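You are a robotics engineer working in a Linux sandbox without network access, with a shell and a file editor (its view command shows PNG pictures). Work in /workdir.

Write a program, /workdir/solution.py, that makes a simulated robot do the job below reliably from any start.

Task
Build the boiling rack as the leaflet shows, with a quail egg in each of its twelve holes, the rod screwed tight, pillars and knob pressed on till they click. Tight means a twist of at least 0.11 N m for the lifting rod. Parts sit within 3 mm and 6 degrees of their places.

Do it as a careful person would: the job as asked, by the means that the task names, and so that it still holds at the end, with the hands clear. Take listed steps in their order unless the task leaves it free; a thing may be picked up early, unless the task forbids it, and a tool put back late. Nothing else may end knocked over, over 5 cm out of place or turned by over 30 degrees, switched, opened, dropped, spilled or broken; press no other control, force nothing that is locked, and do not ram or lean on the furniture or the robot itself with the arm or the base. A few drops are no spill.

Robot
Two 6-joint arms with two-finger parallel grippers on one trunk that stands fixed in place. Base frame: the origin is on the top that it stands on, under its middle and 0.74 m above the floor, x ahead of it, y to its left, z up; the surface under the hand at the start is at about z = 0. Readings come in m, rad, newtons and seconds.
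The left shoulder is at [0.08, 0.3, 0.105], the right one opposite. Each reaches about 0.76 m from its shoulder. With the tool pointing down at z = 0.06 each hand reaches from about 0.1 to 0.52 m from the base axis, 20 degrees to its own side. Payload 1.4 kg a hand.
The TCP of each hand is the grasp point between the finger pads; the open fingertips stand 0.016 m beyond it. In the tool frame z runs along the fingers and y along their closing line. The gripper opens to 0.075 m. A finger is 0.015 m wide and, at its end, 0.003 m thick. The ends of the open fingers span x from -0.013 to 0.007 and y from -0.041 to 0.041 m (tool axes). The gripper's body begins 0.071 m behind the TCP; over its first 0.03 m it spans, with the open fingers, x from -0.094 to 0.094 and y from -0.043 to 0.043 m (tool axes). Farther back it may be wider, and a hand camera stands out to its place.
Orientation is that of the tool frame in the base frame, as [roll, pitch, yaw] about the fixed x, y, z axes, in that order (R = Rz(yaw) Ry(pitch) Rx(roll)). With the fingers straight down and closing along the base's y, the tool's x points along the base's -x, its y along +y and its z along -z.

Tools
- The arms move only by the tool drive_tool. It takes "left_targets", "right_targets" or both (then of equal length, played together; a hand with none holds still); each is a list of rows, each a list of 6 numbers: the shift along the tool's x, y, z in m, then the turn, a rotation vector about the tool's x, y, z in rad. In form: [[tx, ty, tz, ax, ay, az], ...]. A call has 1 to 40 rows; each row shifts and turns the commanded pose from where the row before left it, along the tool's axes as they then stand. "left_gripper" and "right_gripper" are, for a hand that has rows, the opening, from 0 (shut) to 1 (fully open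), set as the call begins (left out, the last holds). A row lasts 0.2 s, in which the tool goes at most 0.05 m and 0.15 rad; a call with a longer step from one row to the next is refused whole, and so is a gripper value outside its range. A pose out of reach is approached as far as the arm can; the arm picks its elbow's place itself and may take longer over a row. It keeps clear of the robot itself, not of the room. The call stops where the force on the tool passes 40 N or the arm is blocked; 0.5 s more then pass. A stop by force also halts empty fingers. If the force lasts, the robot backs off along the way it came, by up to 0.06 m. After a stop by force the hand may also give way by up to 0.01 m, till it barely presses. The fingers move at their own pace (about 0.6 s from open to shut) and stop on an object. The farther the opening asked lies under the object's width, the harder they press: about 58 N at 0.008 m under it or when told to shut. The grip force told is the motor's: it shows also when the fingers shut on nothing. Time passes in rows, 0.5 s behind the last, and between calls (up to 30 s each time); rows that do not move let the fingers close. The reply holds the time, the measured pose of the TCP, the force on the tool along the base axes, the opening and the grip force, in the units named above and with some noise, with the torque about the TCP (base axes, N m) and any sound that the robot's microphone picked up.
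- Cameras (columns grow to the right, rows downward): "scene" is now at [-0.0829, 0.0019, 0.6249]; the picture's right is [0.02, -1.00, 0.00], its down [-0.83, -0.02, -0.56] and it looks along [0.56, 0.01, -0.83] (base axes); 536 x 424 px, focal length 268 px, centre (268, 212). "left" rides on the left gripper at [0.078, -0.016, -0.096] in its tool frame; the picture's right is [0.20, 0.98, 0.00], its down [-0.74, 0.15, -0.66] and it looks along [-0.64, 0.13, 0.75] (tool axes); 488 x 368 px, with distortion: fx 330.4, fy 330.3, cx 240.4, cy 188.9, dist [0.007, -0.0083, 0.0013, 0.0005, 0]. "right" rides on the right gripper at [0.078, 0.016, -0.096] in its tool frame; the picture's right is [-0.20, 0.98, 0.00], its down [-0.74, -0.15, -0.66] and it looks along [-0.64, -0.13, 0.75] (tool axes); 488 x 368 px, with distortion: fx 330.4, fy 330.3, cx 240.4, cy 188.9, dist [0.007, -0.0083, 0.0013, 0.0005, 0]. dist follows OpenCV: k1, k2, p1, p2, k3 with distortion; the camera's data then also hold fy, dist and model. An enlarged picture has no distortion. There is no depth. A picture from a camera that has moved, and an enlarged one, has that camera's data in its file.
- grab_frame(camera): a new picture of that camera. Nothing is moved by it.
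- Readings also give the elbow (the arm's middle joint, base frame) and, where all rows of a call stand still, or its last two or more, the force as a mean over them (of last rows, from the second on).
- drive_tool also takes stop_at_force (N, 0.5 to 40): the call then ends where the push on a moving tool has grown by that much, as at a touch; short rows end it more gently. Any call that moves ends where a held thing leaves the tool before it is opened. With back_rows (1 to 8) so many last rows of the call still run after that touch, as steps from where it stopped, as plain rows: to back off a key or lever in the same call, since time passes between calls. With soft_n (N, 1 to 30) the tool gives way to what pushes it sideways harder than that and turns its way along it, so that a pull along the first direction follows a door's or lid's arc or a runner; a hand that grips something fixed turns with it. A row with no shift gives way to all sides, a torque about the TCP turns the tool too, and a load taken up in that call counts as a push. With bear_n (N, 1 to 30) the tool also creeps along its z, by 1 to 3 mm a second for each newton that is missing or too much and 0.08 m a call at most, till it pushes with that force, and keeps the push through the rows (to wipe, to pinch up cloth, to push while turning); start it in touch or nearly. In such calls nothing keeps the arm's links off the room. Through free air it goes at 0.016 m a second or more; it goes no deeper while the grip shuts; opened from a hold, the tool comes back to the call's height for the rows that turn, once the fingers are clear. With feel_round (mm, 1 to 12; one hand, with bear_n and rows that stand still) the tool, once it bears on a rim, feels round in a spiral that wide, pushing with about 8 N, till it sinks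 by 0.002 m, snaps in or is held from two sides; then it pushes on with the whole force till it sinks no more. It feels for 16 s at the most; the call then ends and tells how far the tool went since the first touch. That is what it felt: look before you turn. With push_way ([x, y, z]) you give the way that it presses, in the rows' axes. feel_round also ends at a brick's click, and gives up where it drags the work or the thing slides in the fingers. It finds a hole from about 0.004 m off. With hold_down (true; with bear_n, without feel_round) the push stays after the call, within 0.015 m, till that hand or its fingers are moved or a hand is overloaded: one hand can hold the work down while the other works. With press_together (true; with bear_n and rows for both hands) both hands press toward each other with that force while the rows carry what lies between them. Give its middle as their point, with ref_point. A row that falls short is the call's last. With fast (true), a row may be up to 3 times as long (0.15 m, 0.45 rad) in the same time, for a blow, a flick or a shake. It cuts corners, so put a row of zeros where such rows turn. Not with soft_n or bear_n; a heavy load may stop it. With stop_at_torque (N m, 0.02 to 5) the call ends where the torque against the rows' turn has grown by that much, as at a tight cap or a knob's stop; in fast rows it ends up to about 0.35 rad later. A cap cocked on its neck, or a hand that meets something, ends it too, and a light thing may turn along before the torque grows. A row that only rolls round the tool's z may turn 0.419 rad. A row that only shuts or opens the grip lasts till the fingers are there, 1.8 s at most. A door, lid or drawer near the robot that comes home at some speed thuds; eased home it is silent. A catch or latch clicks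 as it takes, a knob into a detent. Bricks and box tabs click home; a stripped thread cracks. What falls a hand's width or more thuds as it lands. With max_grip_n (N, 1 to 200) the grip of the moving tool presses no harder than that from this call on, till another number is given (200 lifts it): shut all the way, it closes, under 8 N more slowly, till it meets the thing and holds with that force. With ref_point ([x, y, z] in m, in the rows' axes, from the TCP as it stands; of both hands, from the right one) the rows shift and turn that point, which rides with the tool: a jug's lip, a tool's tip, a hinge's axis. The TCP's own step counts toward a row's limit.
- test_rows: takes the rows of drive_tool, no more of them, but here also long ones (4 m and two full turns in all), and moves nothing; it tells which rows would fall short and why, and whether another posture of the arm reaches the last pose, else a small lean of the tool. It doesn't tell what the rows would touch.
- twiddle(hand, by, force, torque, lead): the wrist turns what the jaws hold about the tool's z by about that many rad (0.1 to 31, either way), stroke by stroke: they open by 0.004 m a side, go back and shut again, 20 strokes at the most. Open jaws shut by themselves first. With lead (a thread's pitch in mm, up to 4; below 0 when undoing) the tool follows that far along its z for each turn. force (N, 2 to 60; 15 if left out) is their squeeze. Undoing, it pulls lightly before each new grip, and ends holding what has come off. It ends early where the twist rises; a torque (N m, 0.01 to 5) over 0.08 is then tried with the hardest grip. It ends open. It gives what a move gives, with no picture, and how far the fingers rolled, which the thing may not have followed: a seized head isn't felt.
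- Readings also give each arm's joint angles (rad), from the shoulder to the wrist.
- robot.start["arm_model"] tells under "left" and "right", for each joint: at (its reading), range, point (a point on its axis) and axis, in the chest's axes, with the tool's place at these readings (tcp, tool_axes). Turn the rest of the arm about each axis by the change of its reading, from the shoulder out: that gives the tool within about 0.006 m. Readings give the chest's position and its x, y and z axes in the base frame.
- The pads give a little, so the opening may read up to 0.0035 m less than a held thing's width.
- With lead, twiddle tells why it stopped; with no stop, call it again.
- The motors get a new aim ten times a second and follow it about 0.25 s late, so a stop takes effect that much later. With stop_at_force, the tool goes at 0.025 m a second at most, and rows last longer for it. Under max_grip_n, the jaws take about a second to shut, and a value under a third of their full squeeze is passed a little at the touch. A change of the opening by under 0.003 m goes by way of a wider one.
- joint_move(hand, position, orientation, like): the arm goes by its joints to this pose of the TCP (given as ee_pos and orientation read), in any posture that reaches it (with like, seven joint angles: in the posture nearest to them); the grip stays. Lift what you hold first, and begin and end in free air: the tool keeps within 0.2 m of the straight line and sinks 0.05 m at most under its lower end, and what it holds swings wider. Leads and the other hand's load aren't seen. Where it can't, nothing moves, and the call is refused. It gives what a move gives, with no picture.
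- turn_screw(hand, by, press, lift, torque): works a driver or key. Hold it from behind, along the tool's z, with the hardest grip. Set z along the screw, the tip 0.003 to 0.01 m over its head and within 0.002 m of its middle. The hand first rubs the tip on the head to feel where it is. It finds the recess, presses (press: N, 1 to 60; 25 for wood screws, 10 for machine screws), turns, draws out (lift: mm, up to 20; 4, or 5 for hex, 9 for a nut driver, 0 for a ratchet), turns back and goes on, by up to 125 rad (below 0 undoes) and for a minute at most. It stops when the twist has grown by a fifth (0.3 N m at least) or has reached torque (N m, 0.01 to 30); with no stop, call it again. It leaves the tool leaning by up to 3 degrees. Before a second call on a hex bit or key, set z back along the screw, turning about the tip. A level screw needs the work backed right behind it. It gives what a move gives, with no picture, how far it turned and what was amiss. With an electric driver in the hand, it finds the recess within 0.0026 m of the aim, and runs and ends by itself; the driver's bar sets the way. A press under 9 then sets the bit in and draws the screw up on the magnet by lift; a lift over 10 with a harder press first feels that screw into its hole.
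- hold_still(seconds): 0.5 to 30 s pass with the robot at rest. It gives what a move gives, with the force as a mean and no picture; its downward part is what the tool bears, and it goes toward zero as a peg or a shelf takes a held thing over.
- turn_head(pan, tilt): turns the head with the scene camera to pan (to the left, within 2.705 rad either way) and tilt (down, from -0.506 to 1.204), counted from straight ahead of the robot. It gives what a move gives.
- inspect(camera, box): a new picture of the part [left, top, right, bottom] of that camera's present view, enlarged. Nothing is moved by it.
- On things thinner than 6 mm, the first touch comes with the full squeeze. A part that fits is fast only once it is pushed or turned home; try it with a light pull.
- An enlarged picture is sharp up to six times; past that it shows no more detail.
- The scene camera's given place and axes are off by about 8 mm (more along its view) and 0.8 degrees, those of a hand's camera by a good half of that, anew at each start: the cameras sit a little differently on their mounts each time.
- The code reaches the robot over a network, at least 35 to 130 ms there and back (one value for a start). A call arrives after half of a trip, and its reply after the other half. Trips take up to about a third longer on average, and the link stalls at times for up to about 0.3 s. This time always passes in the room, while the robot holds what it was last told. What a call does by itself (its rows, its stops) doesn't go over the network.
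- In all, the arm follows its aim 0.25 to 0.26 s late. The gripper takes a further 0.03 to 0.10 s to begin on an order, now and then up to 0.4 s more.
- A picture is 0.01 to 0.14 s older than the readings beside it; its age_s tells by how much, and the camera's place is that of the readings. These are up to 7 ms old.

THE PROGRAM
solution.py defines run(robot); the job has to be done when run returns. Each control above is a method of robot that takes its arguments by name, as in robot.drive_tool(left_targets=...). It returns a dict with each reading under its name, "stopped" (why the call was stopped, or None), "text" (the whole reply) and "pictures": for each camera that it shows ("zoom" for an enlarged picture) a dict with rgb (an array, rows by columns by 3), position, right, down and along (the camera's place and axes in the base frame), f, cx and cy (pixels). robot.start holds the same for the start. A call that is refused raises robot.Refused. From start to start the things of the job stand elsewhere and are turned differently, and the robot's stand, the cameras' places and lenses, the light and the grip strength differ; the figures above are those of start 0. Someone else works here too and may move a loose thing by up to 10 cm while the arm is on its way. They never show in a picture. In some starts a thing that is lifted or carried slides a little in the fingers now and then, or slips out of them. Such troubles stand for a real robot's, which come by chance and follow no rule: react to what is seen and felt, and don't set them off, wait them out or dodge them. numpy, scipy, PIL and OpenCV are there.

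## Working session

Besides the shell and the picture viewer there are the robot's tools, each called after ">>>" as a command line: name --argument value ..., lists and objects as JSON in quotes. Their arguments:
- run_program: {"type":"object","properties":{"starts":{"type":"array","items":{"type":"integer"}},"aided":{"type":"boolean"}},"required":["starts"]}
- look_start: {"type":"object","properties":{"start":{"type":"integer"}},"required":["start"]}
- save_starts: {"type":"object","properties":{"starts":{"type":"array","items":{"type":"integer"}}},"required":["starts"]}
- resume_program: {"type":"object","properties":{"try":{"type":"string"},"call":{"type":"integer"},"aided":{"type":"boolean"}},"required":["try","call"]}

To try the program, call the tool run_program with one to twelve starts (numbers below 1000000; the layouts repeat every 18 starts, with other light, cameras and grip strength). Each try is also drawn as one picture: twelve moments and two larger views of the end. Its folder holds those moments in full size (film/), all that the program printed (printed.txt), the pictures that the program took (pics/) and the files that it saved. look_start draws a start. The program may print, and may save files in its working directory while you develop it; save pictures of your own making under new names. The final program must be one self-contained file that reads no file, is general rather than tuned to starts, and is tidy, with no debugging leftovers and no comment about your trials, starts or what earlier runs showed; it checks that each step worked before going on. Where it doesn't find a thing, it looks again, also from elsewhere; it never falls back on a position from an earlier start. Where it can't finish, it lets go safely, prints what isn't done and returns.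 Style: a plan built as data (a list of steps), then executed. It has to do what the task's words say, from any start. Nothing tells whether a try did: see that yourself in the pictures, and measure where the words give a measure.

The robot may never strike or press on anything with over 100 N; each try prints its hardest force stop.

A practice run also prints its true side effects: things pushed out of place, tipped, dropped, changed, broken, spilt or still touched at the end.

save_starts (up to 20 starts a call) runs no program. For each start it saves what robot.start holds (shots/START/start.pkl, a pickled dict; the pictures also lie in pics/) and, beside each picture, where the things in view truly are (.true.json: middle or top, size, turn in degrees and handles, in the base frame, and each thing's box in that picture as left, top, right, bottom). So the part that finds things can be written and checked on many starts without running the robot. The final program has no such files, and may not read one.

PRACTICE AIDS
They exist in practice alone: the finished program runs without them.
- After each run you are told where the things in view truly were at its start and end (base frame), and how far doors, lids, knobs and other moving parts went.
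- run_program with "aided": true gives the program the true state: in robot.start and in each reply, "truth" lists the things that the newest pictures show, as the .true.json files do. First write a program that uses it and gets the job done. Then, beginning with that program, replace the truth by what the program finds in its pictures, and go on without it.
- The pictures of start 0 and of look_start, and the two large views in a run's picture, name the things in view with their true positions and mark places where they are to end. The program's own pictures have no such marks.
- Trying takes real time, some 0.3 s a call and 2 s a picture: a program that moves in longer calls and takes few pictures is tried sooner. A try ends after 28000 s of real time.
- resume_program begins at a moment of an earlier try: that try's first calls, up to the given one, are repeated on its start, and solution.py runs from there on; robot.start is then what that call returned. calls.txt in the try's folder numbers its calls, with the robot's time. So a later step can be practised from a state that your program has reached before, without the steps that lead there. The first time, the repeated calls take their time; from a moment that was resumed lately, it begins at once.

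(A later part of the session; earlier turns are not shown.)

```bash
cd /workdir && wc -l src/* && ls exp tools runs
```

```text
   91 src/10_geometry.py
  142 src/20_shapes.py
  269 src/30_vision.py
  236 src/40_arm.py
  230 src/50_room.py
  109 src/60_moves.py
  227 src/70_hands.py
 1304 total
exp:
e1.py
e10.py
e2.py
e3.py
e4.py
e5.py
e6.py
e7.py
e8.py
e9.py
lib0.py

runs:
002_start0
003_start0
004_start0
004_start1
004_start14
004_start3
005_start0
005_start1
005_start3
005_start6
005_start7
006_start0
006_start5
007_start0
008_start0
009_start1
009_start11
009_start14
009_start16
009_start3
009_start5
010_start0
011_start0
012_start0
012_start11
012_start14
012_start16
012_start2
013_start0
013_start14
013_start16
013_start7
014_start7
015_start7

tools:
build.sh
data0.py
dev.py
embed.py
fit0.py
kin0.py
logwrap.py
mont.py
refine.py
sub.py
```

```bash
cd /workdir && cat src/00* src/10* src/20* 2>/dev/null
```

```text
"""Builds the quail egg boiling rack: pillars, six eggs, upper tier, rod, six eggs, knob.

The hole pattern of the rack's plates serves as a gauge. It levels the head camera, calibrates both
arms, and tells where a hand is while it sets a part in. Lengths are in metres, poses are 4x4 matrices.
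"""
from functools import cached_property

import cv2
import numpy as np
from numpy.linalg import inv, norm
from scipy.ndimage import median_filter
from scipy.optimize import least_squares, linear_sum_assignment
from scipy.spatial import cKDTree
from scipy.spatial.transform import Rotation

MM = 0.001
DEG = np.pi / 180
UP = np.array([0.0, 0.0, 1.0])


class Trouble(Exception):
    """A step did not work this time."""


# ---------------------------------------------------------------- geometry

def rot(vector):
    return cv2.Rodrigues(np.array(vector, float))[0]


def rotvec(matrix):
    return Rotation.from_matrix(matrix).as_rotvec()


def pose(shift=(0, 0, 0), turn=(0, 0, 0)):
    T = np.eye(4)
    T[:3, :3], T[:3, 3] = rot(turn), shift
    return T


def apply(T, points):
    return np.asarray(points) @ T[:3, :3].T + T[:3, 3]


def moved(T, shift=(0, 0, 0), turn=(0, 0, 0)):
    """T shifted, and turned about its own origin, along the outer frame's axes."""
    out = T.copy()
    out[:3, :3] = rot(turn) @ T[:3, :3]
    out[:3, 3] += shift
    return out


def between(A, B):
    """The shift and turn that take pose A to pose B."""
    return np.r_[B[:3, 3] - A[:3, 3], rotvec(B[:3, :3] @ A[:3, :3].T)]


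def unit(v):
    return v / np.maximum(norm(v, axis=-1, keepdims=True), 1e-12)


def ring(radius, angles, z=0.0):
    return np.stack(np.broadcast_arrays(radius * np.cos(angles), radius * np.sin(angles), z), -1)


def around(count):
    return np.arange(count) * 2 * np.pi / count


def heading(v):
    return np.arctan2(v[1], v[0])


def wrapped(angle):
    return (angle + np.pi) % (2 * np.pi) - np.pi


def tilt(T):
    return np.arccos(np.clip(T[2, 2], -1, 1))


def along(origin, axis):
    """A pose at origin whose z points along axis."""
    swing = np.cross(UP, axis) + [1e-9, 0, 0]
    return pose(origin, unit(swing) * np.arctan2(norm(swing), axis[2]))


def levelled(T, z):
    return pose([T[0, 3], T[1, 3], z], UP * heading(T[:, 0]))


# ---------------------------------------------------------------- the shapes of the parts

class Turned:
    """A solid of revolution about z, given as (radius, height) corners in mm from the foot up."""

    def __init__(self, name, profile):
        self.name = name
        self.r, self.z = np.array(profile, float).T * MM
        self.height, self.radius = self.z[-1], self.r.max()

    def radius_at(self, z):
        return np.interp(z, self.z + np.arange(len(self.z)) * 1e-9, self.r)

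    def contains(self, points, margin=0.0):
        z = points[..., 2]
        return ((z > self.z[0] - margin) & (z < self.height + margin)
                & (np.hypot(points[..., 0], points[..., 1]) < self.radius_at(z) + margin))

    def edges(self, eye, step):
        """Points on the outline and on the creases as seen from eye, and the edges' directions there."""
        points, ways = [], []
        for r0, z0, r1, z1 in zip(self.r, self.z, self.r[1:], self.z[1:]):
            if z1 - z0 < 1e-6:
                continue
            cosine = (r0 + (r1 - r0) / (z1 - z0) * (eye[2] - z0)) / max(np.hypot(*eye[:2]), 1e-9)
            count = int((z1 - z0) / step)
            for side in (-1, 1) if abs(cosine) < 1 and count else ():
                angle = heading(eye) + side * np.arccos(cosine)
                low, high = ring(r0, angle, z0), ring(r1, angle, z1)
                points.append(low + np.outer((np.arange(count) + 0.5) / count, high - low))
                ways.append(np.tile(unit(high - low), (count, 1)))
        for r, z in zip(self.r, self.z):
            angles = around(int(2 * np.pi * r / step) + 1)
            points.append(ring(r, angles, z))
            ways.append(ring(1, angles + np.pi / 2))
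        points, ways = np.vstack(points), np.vstack(ways)
        seen = ~self.contains(sight_lines(points, eye, 0.7 * MM, 60), -0.1 * MM).any(1)
        return points[seen], ways[seen]

    @cached_property
    def cloud(self):
        levels = np.linspace(self.z[0], self.height, int((self.height - self.z[0]) / (6 * MM)) + 2)
        return np.vstack([ring(self.radius_at(z), around(10), z) for z in levels])


class Egg(Turned):
    """An egg on its pointed end: an ellipsoid that tapers toward the foot."""

    def __init__(self, name, radius, height, taper):
        up = np.sin(np.linspace(-np.pi / 2, np.pi / 2, 121))
        super().__init__(name, np.c_[radius * np.sqrt(1 - up ** 2) * (1 + taper * up), height / 2 * (1 + up)])
        self.facing = np.arctan2(-np.gradient(self.r), np.gradient(self.z))

    def surface(self, normals):
        r, z = (np.interp(np.arcsin(normals[:, 2]), self.facing, values) for values in (self.r, self.z))
        return ring(r, heading(normals.T), z)

    def edges(self, eye, step):
        sight = eye - UP * self.height / 2
        outward = apply(along([0, 0, 0], unit(sight)), ring(1, around(int(2 * np.pi * self.radius / step))))
        return self.surface(unit(outward + sight * self.radius / (sight @ sight))), np.cross(unit(sight), outward)


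class Plate:
    """A perforated disc of the rack, with its origin in the middle of its upper face."""
    radius, thickness, height = 78 * MM, 3 * MM, 0.0

    def __init__(self, name, more_holes, bosses):
        self.name, self.bosses = name, bosses
        six = around(6)
        drains = np.vstack([ring(26 * MM, six + 30 * DEG), ring(69 * MM, six - 9 * DEG), ring(69 * MM, six + 9 * DEG)])
        self.holes = [(p, 10.5 * MM) for p in EGG_HOLES] + [(p, 2.75 * MM) for p in drains] + more_holes

    def contains(self, points, margin=0.0):
        z = points[..., 2]
        inside = (z < 0) & (z > -self.thickness - margin) & (norm(points[..., :2], axis=-1) < self.radius + margin)
        for place, boss in self.bosses:
            inside |= boss.contains(points - place, margin)
        return inside

    def edges(self, eye, step):
        """Points on the rims of the holes and of the disc; seen from above, the metal lies right of each way."""
        points, ways = [], []
        for centre, radius in self.holes + [(np.zeros(3), -self.radius)]:
            angles = around(60 if radius < 0 else max(10, int(2 * np.pi * radius / max(step, 2 * MM))))
            points.append(centre + ring(radius, angles))
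            ways.append(ring(1, angles + np.pi / 2))
        points, ways = np.vstack(points), np.vstack(ways)
        seen = ~self.contains(sight_lines(points, eye, 2 * MM, 25), 0.5 * MM).any(1)
        return points[seen], ways[seen]

    @cached_property
    def cloud(self):
        disc = [ring(r, around(int(r / (1.3 * MM))), z) for r in np.linspace(13 * MM, self.radius, 6)
                for z in (0, -self.thickness)]
        return np.vstack(disc + [place + boss.cloud for place, boss in self.bosses])


def sight_lines(points, eye, step, count):
    """For each point, count samples on its way toward the eye."""
    return points[:, None] + unit(eye - points)[:, None] * (np.arange(1, count + 1) * step)[:, None]


def hand_distance(points, width, side):
    """Roughly how far points in the tool frame are from the fingers, the gripper's body and its camera."""
    x, y, z = np.moveaxis(points, -1, 0) / MM
    levels = [-70, -55, -40, -20, -5, 16]
    back = np.interp(z, levels, [-97, -97, -58, -38, -25, -4])
    inner = np.interp(z, levels, [5, 4.5, 3.5, 2.3, 1.2, 0]) + width / MM / 2
    outer = np.interp(z, levels, [30, 30, 24, 15, 9, 3]) + width / MM / 2

    def outside(*gaps):
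        gaps = np.array(gaps)
        return norm(np.maximum(gaps, 0), axis=0) + np.minimum(gaps.max(0), 0)

    finger = outside(np.maximum(x - 6.5, 0.7 * (back - x)), np.maximum(inner - abs(y), abs(y) - outer),
                     abs(z + 27) - 43)
    body = outside(abs(x + 44) - 52, abs(y) - 45, abs(z + 80) - 15)
    wrist = outside(np.hypot(x + 44, y) - 40, abs(z + 150) - 55)
    bar = outside(abs(x - 30) - 55, abs(y + 10 * side) - 16, abs(z + 122) - 18)
    camera = norm([x - 87, y + 18 * side, z + 107], axis=0) - 23
    return np.min([finger, body, wrist, bar, camera], 0) * MM


EGG_HOLES = ring(48 * MM, around(6))
PEG_PLACES = ring(68 * MM, around(3) + 90 * DEG)
PEG = Turned("peg", [(3, 0), (3, 9), (2, 10)])
STUD = Turned("stud", [(3, 0), (3, 15), (2, 16)])
HUB = Turned("hub", [(12, 0), (12, 16.7)])
BASE = Plate("base", [], [(place, PEG) for place in PEG_PLACES] + [(np.zeros(3), STUD)])
TIER = Plate("upper tier", [(place, 3.9 * MM) for place in PEG_PLACES], [(np.zeros(3), HUB)])
PILLAR = Turned("pillar", [(7, 0), (7, 11), (7, 46), (3, 46), (3, 55), (2, 56)])
ROD = Turned("rod", [(6.5, 0), (6.5, 19), (6.5, 66), (12, 66), (12, 82), (5, 82), (5, 115), (3, 115), (3, 124), (2, 125)])
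KNOB = Turned("knob", [(11, 0), (11, 14), (16, 14), (16, 23), (12, 26)])
EGG = Egg("egg", 13.24, 33.6, 0.135)
CUP = Turned("cup", [(19, -6), (15, 8)])  # of the egg holder, from its egg's foot

BASE_TOP = 15 * MM  # heights over the table
BOARD_TOP = 8 * MM
EGG_IN_CUP = 5.7 * MM
```

```bash
cd /workdir && cat src/30*
```

```text
# ---------------------------------------------------------------- pictures

class View:
    """A picture, and the pose T of its camera in the room."""

    def __init__(self, picture, T=None):
        self.picture, self.rgb = picture, picture["rgb"]
        self.size = np.array(self.rgb.shape[1::-1])
        self.focal = np.array([picture["f"], picture.get("fy", picture["f"])])
        self.centre = np.array([picture["cx"], picture["cy"]]) - 0.5
        self.distortion = picture.get("dist", [0] * 5)
        self.told = pose(picture["position"], rotvec(np.c_[picture["right"], picture["down"], picture["along"]]))
        self.T = self.told if T is None else T

    @property
    def eye(self):
        return self.T[:3, 3]

    def project(self, points):
        local = (np.asarray(points) - self.eye) @ self.T[:3, :3]
        x, y = np.moveaxis(np.clip(local[..., :2] / np.maximum(local[..., 2:], 1e-3), -1.5, 1.5), -1, 0)
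        k1, k2, p1, p2, k3 = self.distortion
        r2 = x * x + y * y
        gain = 1 + r2 * (k1 + r2 * (k2 + r2 * k3))
        bent = [x * gain + 2 * p1 * x * y + p2 * (r2 + 2 * x * x), y * gain + p1 * (r2 + 2 * y * y) + 2 * p2 * x * y]
        return np.stack(bent, -1) * self.focal + self.centre

    def on_level(self, pixels, z):
        """Where the rays of these pixels meet the level plane at height z."""
        flat = (np.asarray(pixels) - self.centre) / self.focal
        rays = np.concatenate([flat, np.ones_like(flat[..., :1])], -1) @ self.T[:3, :3].T
        return self.eye + rays * (z - self.eye[2]) / np.minimum(rays[..., 2:], -1e-3)

    def shows(self, pixels, border=3):
        return np.all((pixels > border) & (pixels < self.size - 1 - border), -1)

    def scale(self, point):
        """Pixels a metre at this point."""
        return self.focal[0] / max((point - self.eye) @ self.T[:3, 2], 1e-3)

    def reduced(self, factor):
        """This view with fewer pixels."""
        factor = min(factor, 1)
        scaled = {key: self.picture[key] * factor for key in ("f", "fy", "cx", "cy") if key in self.picture}
        rgb = cv2.resize(self.rgb, None, fx=factor, fy=factor, interpolation=cv2.INTER_AREA)
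        return View({**self.picture, **scaled, "rgb": rgb}, self.T)

    @cached_property
    def smooth(self):
        return cv2.GaussianBlur(self.rgb.astype(np.float32), (0, 0), 0.7)

    @cached_property
    def blueness(self):
        return (self.smooth[..., 2] + 2) / (self.smooth[..., 0] + 4)

    @cached_property
    def wood_blueness(self):
        wood = (self.blueness < 0.72) & (self.smooth[..., 0] > 50) & (self.smooth[..., 0] < 245)
        return float(np.median(self.blueness[wood])) if wood.sum() > 500 else 0.48

    @cached_property
    def wood(self):
        red, green = self.smooth[..., 0], self.smooth[..., 1]
        plain = (self.blueness < self.wood_blueness + 0.14) & (green > 0.5 * red) & (red > 35)
        return (plain | (red > 245) & (green > 170) & (self.blueness < 0.85)).astype(np.float32)

    @cached_property
    def greyness(self):
        """Near zero on wood in any light, high on metal."""
        return self.smooth[..., 2] - self.wood_blueness * self.smooth[..., 0]

    @cached_property
    def edge_maps(self):
        """For eight directions: how clearly each pixel lies on a sharp edge across that direction."""
        fine = np.log(self.smooth + 25)
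        fine -= cv2.GaussianBlur(fine, (0, 0), 2.5)
        gx, gy = cv2.Sobel(fine, -1, 1, 0) / 8, cv2.Sobel(fine, -1, 0, 1) / 8
        across = np.array([norm(gx * np.float32(np.cos(a)) + gy * np.float32(np.sin(a)), axis=-1)
                           for a in around(16)[:8]])
        lengthwise = np.roll(across, 4, 0)
        return (across - lengthwise) / (across + lengthwise + 0.02)


def sample(image, pixels):
    pixels = np.asarray(pixels, np.float32)
    grid = pixels.reshape(-1, pixels.shape[-2], 2)
    found = cv2.remap(image, grid[..., 0], grid[..., 1], cv2.INTER_CUBIC, borderMode=cv2.BORDER_REPLICATE)
    return found.reshape(pixels.shape[:-1] + image.shape[2:])


class Outline:
    """The edges of a shape that a view shows, given things that may hide them."""

    def __init__(self, view, shape, T, covers=(), spacing=3):
        self.view, self.shape = view, shape
        points, ways = shape.edges(apply(inv(T), view.eye), max(spacing / view.scale(T[:3, 3]), 0.5 * MM))
        seen = view.shows(view.project(apply(T, points)))
        lines = sight_lines(apply(T, points), view.eye, 2 * MM, 110) if covers else None
        for cover in covers:
            seen[seen] &= ~cover(lines[seen]).any(1)
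        self.points, self.ways = points[seen], ways[seen]

    def pixels(self, T):
        return self.view.project(apply(T, self.points))

    def normals(self, T):
        way = unit(self.view.project(apply(T, self.points + 1e-4 * self.ways)) - self.pixels(T))
        return np.c_[-way[:, 1], way[:, 0]]

    def directions(self, T):
        return np.round(heading(self.normals(T).T) / np.pi * 8).astype(int) % 8

    def score(self, T, shifts):
        """How well the picture's edges agree with the outline, for each of these shifts of the shape."""
        middle = apply(T, self.points.mean(0))
        offsets = self.view.project(middle + shifts) - self.view.project(middle)
        at = np.clip(np.round(self.pixels(T) + offsets[:, None]).astype(int), 0, self.view.size - 1)
        return self.view.edge_maps[self.directions(T), at[..., 1], at[..., 0]].mean(1)

    def search(self, T, reach):
        """The picture's edge next to each point: its pixel, the normal and a weight."""
        pixels, normals = self.pixels(T), self.normals(T)
        steps = np.arange(-reach - 1, reach + 1.01, 0.5)
        line = pixels[:, None] + steps[:, None] * normals[:, None]
        if isinstance(self.shape, Plate):
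            profile = sample(self.view.greyness, line)
            slope = (profile[:, 2:] - profile[:, :-2]) / 8
        else:
            aside = (normals[:, ::-1] * [1, -1])[:, None]
            profile = sum(sample(self.view.smooth, line + k * aside) for k in (-1, 0, 1)) / 3
            slope = norm(profile[:, 2:] - profile[:, :-2], axis=-1) / 8
        steps = steps[2:-2]
        before, here, after = slope[:, :-2], slope[:, 1:-1], slope[:, 2:]
        peaks = np.where((here >= before) & (here >= after) & (here > 0.25), here, 0)
        best = np.arange(len(pixels)), np.argmax(np.sqrt(peaks) * (1 - 0.6 * (steps / reach) ** 2), 1)
        bend = np.minimum(before[best] - 2 * here[best] + after[best], -1e-6)
        offset = steps[best[1]] + 0.25 * np.clip((before[best] - after[best]) / bend, -1, 1)
        return pixels + normals * offset[:, None], normals, np.minimum(peaks[best], 1)


class Fit:
    """Lays a shape's edges on those of one or more views.

    slack gives how far the pose may lie from the expected one: three shifts and three turns, in the
    room's axes. T is the fitted pose, share the part of the edges that was found, count their number.
    """

    def __init__(self, views, shape, T, slack, covers=(), reach=2 * MM, expected=None):
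        self.T, self.share, self.count = T, 0.0, 0
        self.outlines = [o for o in (Outline(v, shape, T, covers) for v in views) if len(o.points) > 8]
        if not self.outlines:
            return
        expected = T if expected is None else expected
        prior = np.r_[1 / np.maximum(slack, 1e-6) ** 2, 30]
        swell = 0.0
        for part in (1, 0.7, 0.45, 0.25, 0, 0):
            reaches = [max(2, round(part * reach * o.view.scale(self.T[:3, 3]))) for o in self.outlines]
            found = [o.search(self.T, r) for o, r in zip(self.outlines, reaches)]
            targets, normals, strength = (np.concatenate(each) for each in zip(*found))
            width = np.repeat(reaches, [len(o.points) for o in self.outlines]) / 4
            for _ in range(4):
                error = np.sum((targets - self.pixels(self.T)) * normals, 1) - swell
                slopes = np.c_[self.slopes(normals), np.full(len(error), float(isinstance(shape, Plate)))]
                weight = strength / (1 + (error / width) ** 2) ** 2
                self.information = slopes.T @ (slopes * weight[:, None]) + np.diag(prior)
                pull = slopes.T @ (weight * error) - prior * np.r_[between(expected, self.T), swell]
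                step = np.linalg.solve(self.information, pull)
                self.T, swell = moved(self.T, step[:3], step[3:6]), swell + step[6]
        self.matched = (strength > 0) & (abs(error) < 0.8)
        self.count, self.share = int(self.matched.sum()), float(self.matched.mean())

    def pixels(self, T):
        return np.vstack([outline.pixels(T) for outline in self.outlines])

    def agreement(self):
        return float(np.mean([outline.score(self.T, np.zeros((1, 3))) for outline in self.outlines] or [0]))

    def slopes(self, normals):
        here = self.pixels(self.T)
        return np.transpose([np.sum((self.pixels(moved(self.T, d[:3], d[3:])) - here) * normals, 1) / 1e-5
                             for d in np.eye(6) * 1e-5])


def slack(across=0.0, up=0.0, tip=0.0, spin=0.0):
    return np.array([across, across, up, tip, tip, spin])


def grid(span, step, first=(1, 0, 0), second=(0, 1, 0)):
    ticks = np.arange(-round(span / step), round(span / step) + 1) * step
    return (ticks[None, :, None] * np.array(first) + ticks[:, None, None] * np.array(second))


def locate(view, shape, T, span, give, covers=()):
    """Fits a shape that lies within span of the pose T, from coarse to fine. give is the fit's slack."""
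    coarse = view.reduced(2200 / view.scale(T[:3, 3]))
    outline, guess = Outline(coarse, shape, T, covers, 2), T
    if len(outline.points) > 8:
        ways = view.T[:3, :2].T if give[2] > 0.5 * MM else np.eye(3)[:2]
        shifts = grid(span, 0.5 * MM, *ways).reshape(-1, 3)
        guess = moved(T, shifts[np.argmax(outline.score(T, shifts))])
    guess = Fit([coarse], shape, guess, give, covers, 1.3 * MM).T
    return Fit([view], shape, guess, give, covers, 0.5 * MM, expected=moved(T, guess[:3, 3] - T[:3, 3]))


def plate_guesses(view, T, span, scales=(1.0,), count=1):
    """Poses within span of T, in its plane, at which the view shows a disc with six egg holes."""
    cell, half = 2 * MM, 50
    plan = sample(np.sqrt(np.maximum(view.greyness, 0) + 10), view.project(apply(T, grid(span + half * cell, cell))))

    def band(image):
        return cv2.GaussianBlur(image, (0, 0), 1) - cv2.GaussianBlur(image, (0, 0), 4)

    plan, found = band(plan), []
    for scale in scales:
        for angle in np.arange(-30, 30, 5) * DEG:
            cells = apply(pose(turn=-UP * angle), grid(half * cell, cell)) / scale
            metal = (norm(cells, axis=-1) < Plate.radius) & (norm(cells[:, :, None] - EGG_HOLES, axis=-1).min(-1) > 10.5 * MM)
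            match = cv2.matchTemplate(plan, band(metal.astype(np.float32)), cv2.TM_CCORR_NORMED)
            for _ in range(count):
                _, value, _, at = cv2.minMaxLoc(match)
                cv2.circle(match, at, half, 0, -1)
                guess = T @ pose([*(np.array(at) - len(match) // 2) * cell, 0], UP * angle)
                guess[:3, 3] = view.eye + (guess[:3, 3] - view.eye) / scale
                found.append((value, guess))
    return distinct(found, 0.1)[:count]


def distinct(scored, gap):
    """Of (score, pose) pairs, the poses from the best down that keep this gap from every better one."""
    kept = []
    for _, T in sorted(scored, key=lambda pair: -pair[0]):
        if all(norm(T[:3, 3] - other[:3, 3]) > gap for other in kept):
            kept.append(T)
    return kept



class Speckles:
    """The pattern on an egg's shell, which shows how the egg has turned since."""

    def __init__(self, view, T):
        self.pivot = UP * 0.54 * EGG.height
        flat = grid(0.8, 0.05).reshape(-1, 3)
        flat = flat[norm(flat, axis=1) < 0.8]
        sight = along([0, 0, 0], unit(apply(inv(T), view.eye) - self.pivot))
        self.points = EGG.surface(apply(sight, flat + np.outer(np.sqrt(1 - norm(flat, axis=1) ** 2), UP)))
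        self.shades = unit(sample(self.pattern(view, T), view.project(apply(T, self.points))))

    @staticmethod
    def pattern(view, T):
        millimetre = view.scale(T[:3, 3]) * MM
        mask = np.zeros(view.rgb.shape[:2], np.float32)
        cv2.fillConvexPoly(mask, cv2.convexHull(Outline(view, EGG, T).pixels(T).astype(np.int32)), 1)
        mask = cv2.erode(mask, np.ones((5, 5)))
        fine, coarse = (cv2.GaussianBlur(np.log(view.smooth[..., 1] + 10) * mask, (0, 0), width * millimetre)
                        / (cv2.GaussianBlur(mask, (0, 0), width * millimetre) + 1e-6) for width in (0.35, 1.2))
        return np.tanh((fine - coarse) / 0.04) * mask

    def match(self, view, T):
        """The pose T, turned till the pattern agrees best with the view, and how well it agrees."""
        pattern, pivot = self.pattern(view, T), apply(T, self.pivot)
        for span, step in [(20, 4), (3, 1), (0.6, 0.3)]:
            ticks = np.arange(-span, span + 0.01, step) * DEG
            turns = Rotation.from_rotvec(np.stack(np.meshgrid(ticks, ticks, ticks), -1).reshape(-1, 3))
            spokes = (apply(T, self.points) - pivot) @ turns.inv().as_matrix()
            agreement = unit(sample(pattern, view.project(pivot + spokes))) @ self.shades
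            T = pose(pivot, turns[np.argmax(agreement)].as_rotvec()) @ pose(-pivot) @ T
        return T, agreement.max()
```

```bash
cd /workdir && cat src/40*
```

```text
# ---------------------------------------------------------------- the arms

JOINTS = [0, 1, 3, 4, 5, 6]
PARKED = np.array([-0.2, -0.45, 1.6, 1.4, 1.57, 0.0])
FRICTION = np.array([3, 8, 7, 4, 6, 4]) * 1e-3  # how far each joint stays short of its aim
SHIVER = np.array([ring(r, 2.1 * k, 1.2 * r * (-1) ** k) for k, r in enumerate(np.linspace(3 * MM, 0.6 * MM, 7))])
FULL_OPENING = 75 * MM
FINGERTIP = np.array([6.0, 0.0, 15.5]) * MM  # the corner that the hand's camera sees


def tool_pose(point, yaw, lean, pinch=(0, 0, 0)):
    """The tool with its camera facing along yaw, its fingers leaning that way, and pinch (tool frame) at point."""
    return pose(point, UP * yaw) @ pose(turn=[0, np.pi - lean, 0]) @ pose(-np.asarray(pinch, float))


class Arm:
    """One arm: its kinematics with the errors found by calibration, its camera and its moves."""

    def __init__(self, robot, name):
        self.robot, self.name, self.side = robot, name, 1 if name == "left" else -1
        model, chest = robot.start["arm_model"][name], np.array(robot.start["chest position"])
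        self.home, self.limits = np.array(model["at"])[JOINTS], np.array(model["range"])[JOINTS]
        self.points, self.axes = np.array(model["point"])[JOINTS] + chest, unit(np.array(model["axis"])[JOINTS])
        self.home_tool = pose(model["tcp"] + chest, rotvec(np.transpose(model["tool_axes"])))
        self.offsets, self.sag, self.shift, self.tip = np.zeros(6), np.zeros(6), np.zeros(3), np.zeros(3)
        self.reply, self.aim, self.opening = robot.start, self.home.copy(), FULL_OPENING
        self.mount = inv(self.told_pose()) @ View(robot.start["pictures"][name]).told
        self.load, self.sounds, self.darts = None, [], 0

    def read(self, what):
        return np.array(self.reply[f"{self.name}_{what}"])

    @property
    def joints(self):
        return self.read("joint angles")[JOINTS]

    @property
    def width(self):
        return float(self.read("width"))

    def told_pose(self):
        return pose(self.read("ee_pos"), Rotation.from_euler("xyz", self.read("orientation")).as_rotvec())

    def chain(self, q):
        """The tool's pose and the Jacobian of an arm without errors."""
        R, t, axes, points = np.eye(3), np.zeros(3), np.empty((6, 3)), np.empty((6, 3))
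        for i, (axis, point) in enumerate(zip(self.axes, self.points)):
            axes[i], points[i] = R @ axis, R @ point + t
            R = R @ rot(axis * (q[i] - self.home[i]))
            t = points[i] - R @ point
        T = np.eye(4)
        T[:3, :3], T[:3, 3] = R, t
        T = T @ self.home_tool
        return T, np.vstack([np.cross(axes, T[:3, 3] - points).T, axes.T])

    def bend(self, q):
        """How far the hand's weight bends each joint."""
        T, J = self.chain(q)
        return -self.sag * (J[2] + np.cross(J[3:].T, T[:3, :3] @ [-0.04, 0, -0.11])[:, 2])

    def pose_at(self, q):
        q = q + self.offsets
        T = self.chain(q + self.bend(q))[0]
        return moved(T, self.shift + T[:3, :3] @ self.tip)

    @property
    def T(self):
        return self.pose_at(self.joints)

    def jacobian(self, point):
        """How the joints shift and turn this point of the tool frame."""
        T, J = self.chain(self.joints + self.offsets)
        J[:3] += np.cross(J[3:].T, T[:3, :3] @ point).T
        return J

    def solve(self, goal, margin=0.05):
        """The joint readings that put the tool at goal, or None if it is out of reach."""
        goal = moved(goal, -self.shift - goal[:3, :3] @ self.tip)
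        swing = heading(apply(goal, [-0.044, 0, -0.165]) - self.points[0])
        roll = heading(rot(-UP * (swing + np.pi / 2)) @ goal[:3, 1])
        q = np.array([swing * self.axes[0, 2], 0.4, 1.5, 1.0, np.pi / 2, roll * np.sign(self.axes[5, 2])])
        for _ in range(16):
            T, J = self.chain(q)
            error = between(T, goal)
            if norm(error) < 2e-5:
                q = q - self.offsets - self.bend(q)
                return q if self.leeway(q) > margin else None
            step = J.T @ np.linalg.solve(J @ J.T + 1e-6 * np.eye(6), error)
            q = q + step * min(1, 0.6 / abs(step).max())
        return None

    def leeway(self, q):
        """The angle left before a joint meets its end."""
        both = np.array([q, q + self.offsets])
        return min((both - self.limits[:, 0]).min(), (self.limits[:, 1] - both).min())

    def solve_leaning(self, goal):
        """Like solve, but the tool may lean outward as far as it takes."""
        axis = unit(np.cross(goal[:3, 3] - self.points[0], UP))
        options = (self.solve(moved(goal, turn=axis * lean * DEG), 0.02) for lean in range(0, 50, 4))
        return next((q for q in options if q is not None), None)

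    def reach(self, point):
        return norm((point - self.points[0])[:2])

    def cover(self, T=None):
        """A test for points that lie in the hand."""
        into_tool, width = inv(self.T if T is None else T), self.width

        def inside(points):
            local = apply(into_tool, points)
            near = (norm(local, axis=-1) < 0.25) & (local[..., 0] < 0.01) & (local[..., 2] < 0.02)
            near[near] = hand_distance(local[near], width, self.side) < 1 * MM
            return near
        return inside

    def drive(self, path, stride=0.045, opening=None, **options):
        """Moves through these joint aims, with at least one row for each. Tells whether it got through."""
        rows, aim = [], self.aim
        for q in path:
            count = 1
            while True:
                poses = [self.chain(step)[0] for step in np.linspace(aim, q, count + 1)]
                steps = np.array([between(np.eye(4), inv(a) @ b) for a, b in zip(poses, poses[1:])])
                excess = max(norm(steps[:, :3], axis=1).max() / stride, norm(steps[:, 3:], axis=1).max() / 0.145)
                if excess <= 1:
                    break
                count = max(count + 1, int(count * excess))
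            rows, aim = rows + steps.tolist(), np.array(q, float)
        if opening is not None:
            self.opening = float(np.clip(opening, 0, FULL_OPENING))
            options[f"{self.name}_gripper"] = self.opening / FULL_OPENING
        for first in range(0, len(rows), 40):
            self.note(self.robot.drive_tool(**{f"{self.name}_targets": rows[first:first + 40]}, **options))
            if self.reply["stopped"] or "out of reach" in self.reply["text"]:
                self.aim = self.joints
                return False
        self.aim = aim
        return True

    def note(self, reply):
        self.reply = reply
        self.sounds += [str(reply["heard"])] if reply.get("heard") else []

    def rest(self, rows=1, **options):
        self.drive([self.aim] * rows, **options)

    def line(self, goal, start=None):
        """Joint aims along the straight line to goal."""
        start = self.pose_at(self.aim) if start is None else start
        change = between(start, goal)
        count = int(max(norm(change[:3]) / 0.015, norm(change[3:]) / 0.14)) + 1
        path = [self.solve(moved(start, *np.split(change * part, 2)), 0.005) for part in np.arange(1, count + 1) / count]
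        if any(q is None for q in path):
            raise Trouble(f"the {self.name} hand can't reach along its way")
        return path

    @property
    def slop(self):
        """How far the aim must lie under the tool before it sinks."""
        return abs(self.chain(self.joints)[1][2]) @ FRICTION

    def glide(self, goal, stride=0.012, **options):
        """Goes straight to goal, aiming as much beyond it as the joints will trail."""
        path = self.line(goal, self.T)
        return self.drive(path + FRICTION * np.tanh((path[-1] - self.joints) / (2 * FRICTION)), stride, **options)

    def step(self, shift, detours=(), **options):
        """Shifts the aim, by way of these offsets from its new place."""
        goal = moved(self.pose_at(self.aim), shift)
        return self.drive([self.line(moved(goal, d), goal)[-1] for d in [*detours, np.zeros(3)]], 0.012, **options)

    def nudge(self, shift):
        """A fine shift. To break the joints' friction, the aim darts past its place or circles in on it."""
        self.darts = 0 if norm(shift[:2]) > 1.6 * MM or self.darts > 2 else self.darts + 1
        if self.darts:
            self.step(0.7 * shift, [2 * MM * unit(shift)])
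        else:
            goal = moved(self.T, shift)
            self.drive([self.line(moved(goal, d), goal)[-1] for d in [*SHIVER, np.zeros(3)]])

    def look(self, point=None, radius=0.0, T=None):
        """A picture from the hand's camera; with a point, an enlarged one of its surroundings."""
        camera = (self.T if T is None else T) @ self.mount
        if point is None:
            return View(self.robot.grab_frame(camera=self.name)["pictures"][self.name], camera)
        return enlarge(self.robot, self.name, View(self.robot.start["pictures"][self.name], camera), point, radius)

    def calibrate(self, sightings, pictures):
        """Fits the arm's errors to (joint readings, true camera pose) pairs. Returns the misfit of each."""
        self.mount = moved(self.mount, FINGERTIP - [0, 0.75 * MM * self.side, 0] - self.fingertips(pictures))
        mount = self.mount
        spread = np.r_[[0.05] * 6, [1e-4, 0.03, 0.05, 0.08, 0.08, 1e-4], [0.015] * 3, [0.01] * 3, [0.002] * 3]
        usual = np.r_[np.zeros(9), 0.1, 0.1, np.zeros(10)]
        play = np.array([2.2, 0.9, 0.9, 1.0, 1.6, 1.3]) * 1e-3
        whiten = []
        for q, _ in sightings:
            J = self.chain(q)[1] * play
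            whiten.append(inv(np.linalg.cholesky(J @ J.T + np.diag(np.repeat([0.4 * MM, 0.08 * DEG], 3) ** 2))))

        def misfit(scaled):
            self.offsets, self.sag, self.shift, turn, self.tip = np.split(usual + scaled * spread, [6, 12, 15, 18])
            self.mount = pose(FINGERTIP, turn) @ pose(-FINGERTIP) @ mount
            return np.array([W @ between(self.pose_at(q), camera @ inv(self.mount))
                             for W, (q, camera) in zip(whiten, sightings)])

        best = least_squares(lambda x: np.r_[misfit(x).ravel(), x], np.zeros(21), loss="soft_l1", f_scale=2.5).x
        return norm(misfit(best), axis=1)

    def fingertips(self, views):
        """Where the open fingers' tips show in the tool frame. The median of the views blurs all else away."""
        view = View(self.robot.start["pictures"][self.name], self.mount)
        image = np.percentile([v.smooth[..., 0] for v in views], 60, axis=0).astype(np.float32)
        spread = np.outer([-1, 1], [0, FULL_OPENING / 2 + 1 * MM, 0])
        tips = []
        for expected in view.project(FINGERTIP + spread):
            pixels = expected + grid(55, 0.25, (1, 0), (0, 1))
            patch = sample(image, pixels)
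            dark = patch < (np.percentile(patch, 1) + np.percentile(patch, 55)) / 2
            _, labels = cv2.connectedComponents(dark.astype(np.uint8))
            finger = pixels[labels == np.bincount(labels[-1][dark[-1]]).argmax()]
            outward = unit(np.diff(view.project(FINGERTIP + spread), axis=0)[0])[::-1] * [1, -1]
            extent = finger @ outward
            end = finger[extent > extent.max() - 2.5].mean(0)
            tips.append(end + outward * (extent.max() - end @ outward))
        return least_squares(lambda tip: (view.project(tip + spread) - tips).ravel(), FINGERTIP).x


def enlarge(robot, camera, view, point, radius):
    """An enlarged picture of what lies within radius of point, from the camera that has this view."""
    half = view.size / 2 * np.clip(2 * radius * view.scale(point) / view.size[1], 1 / 6, 0.95)
    middle = np.clip(view.project(point), half, view.size - half)
    box = np.round(np.r_[middle - half, middle + half]).astype(int).tolist()
    return View(robot.inspect(camera=camera, box=box)["pictures"]["zoom"], view.T)
```

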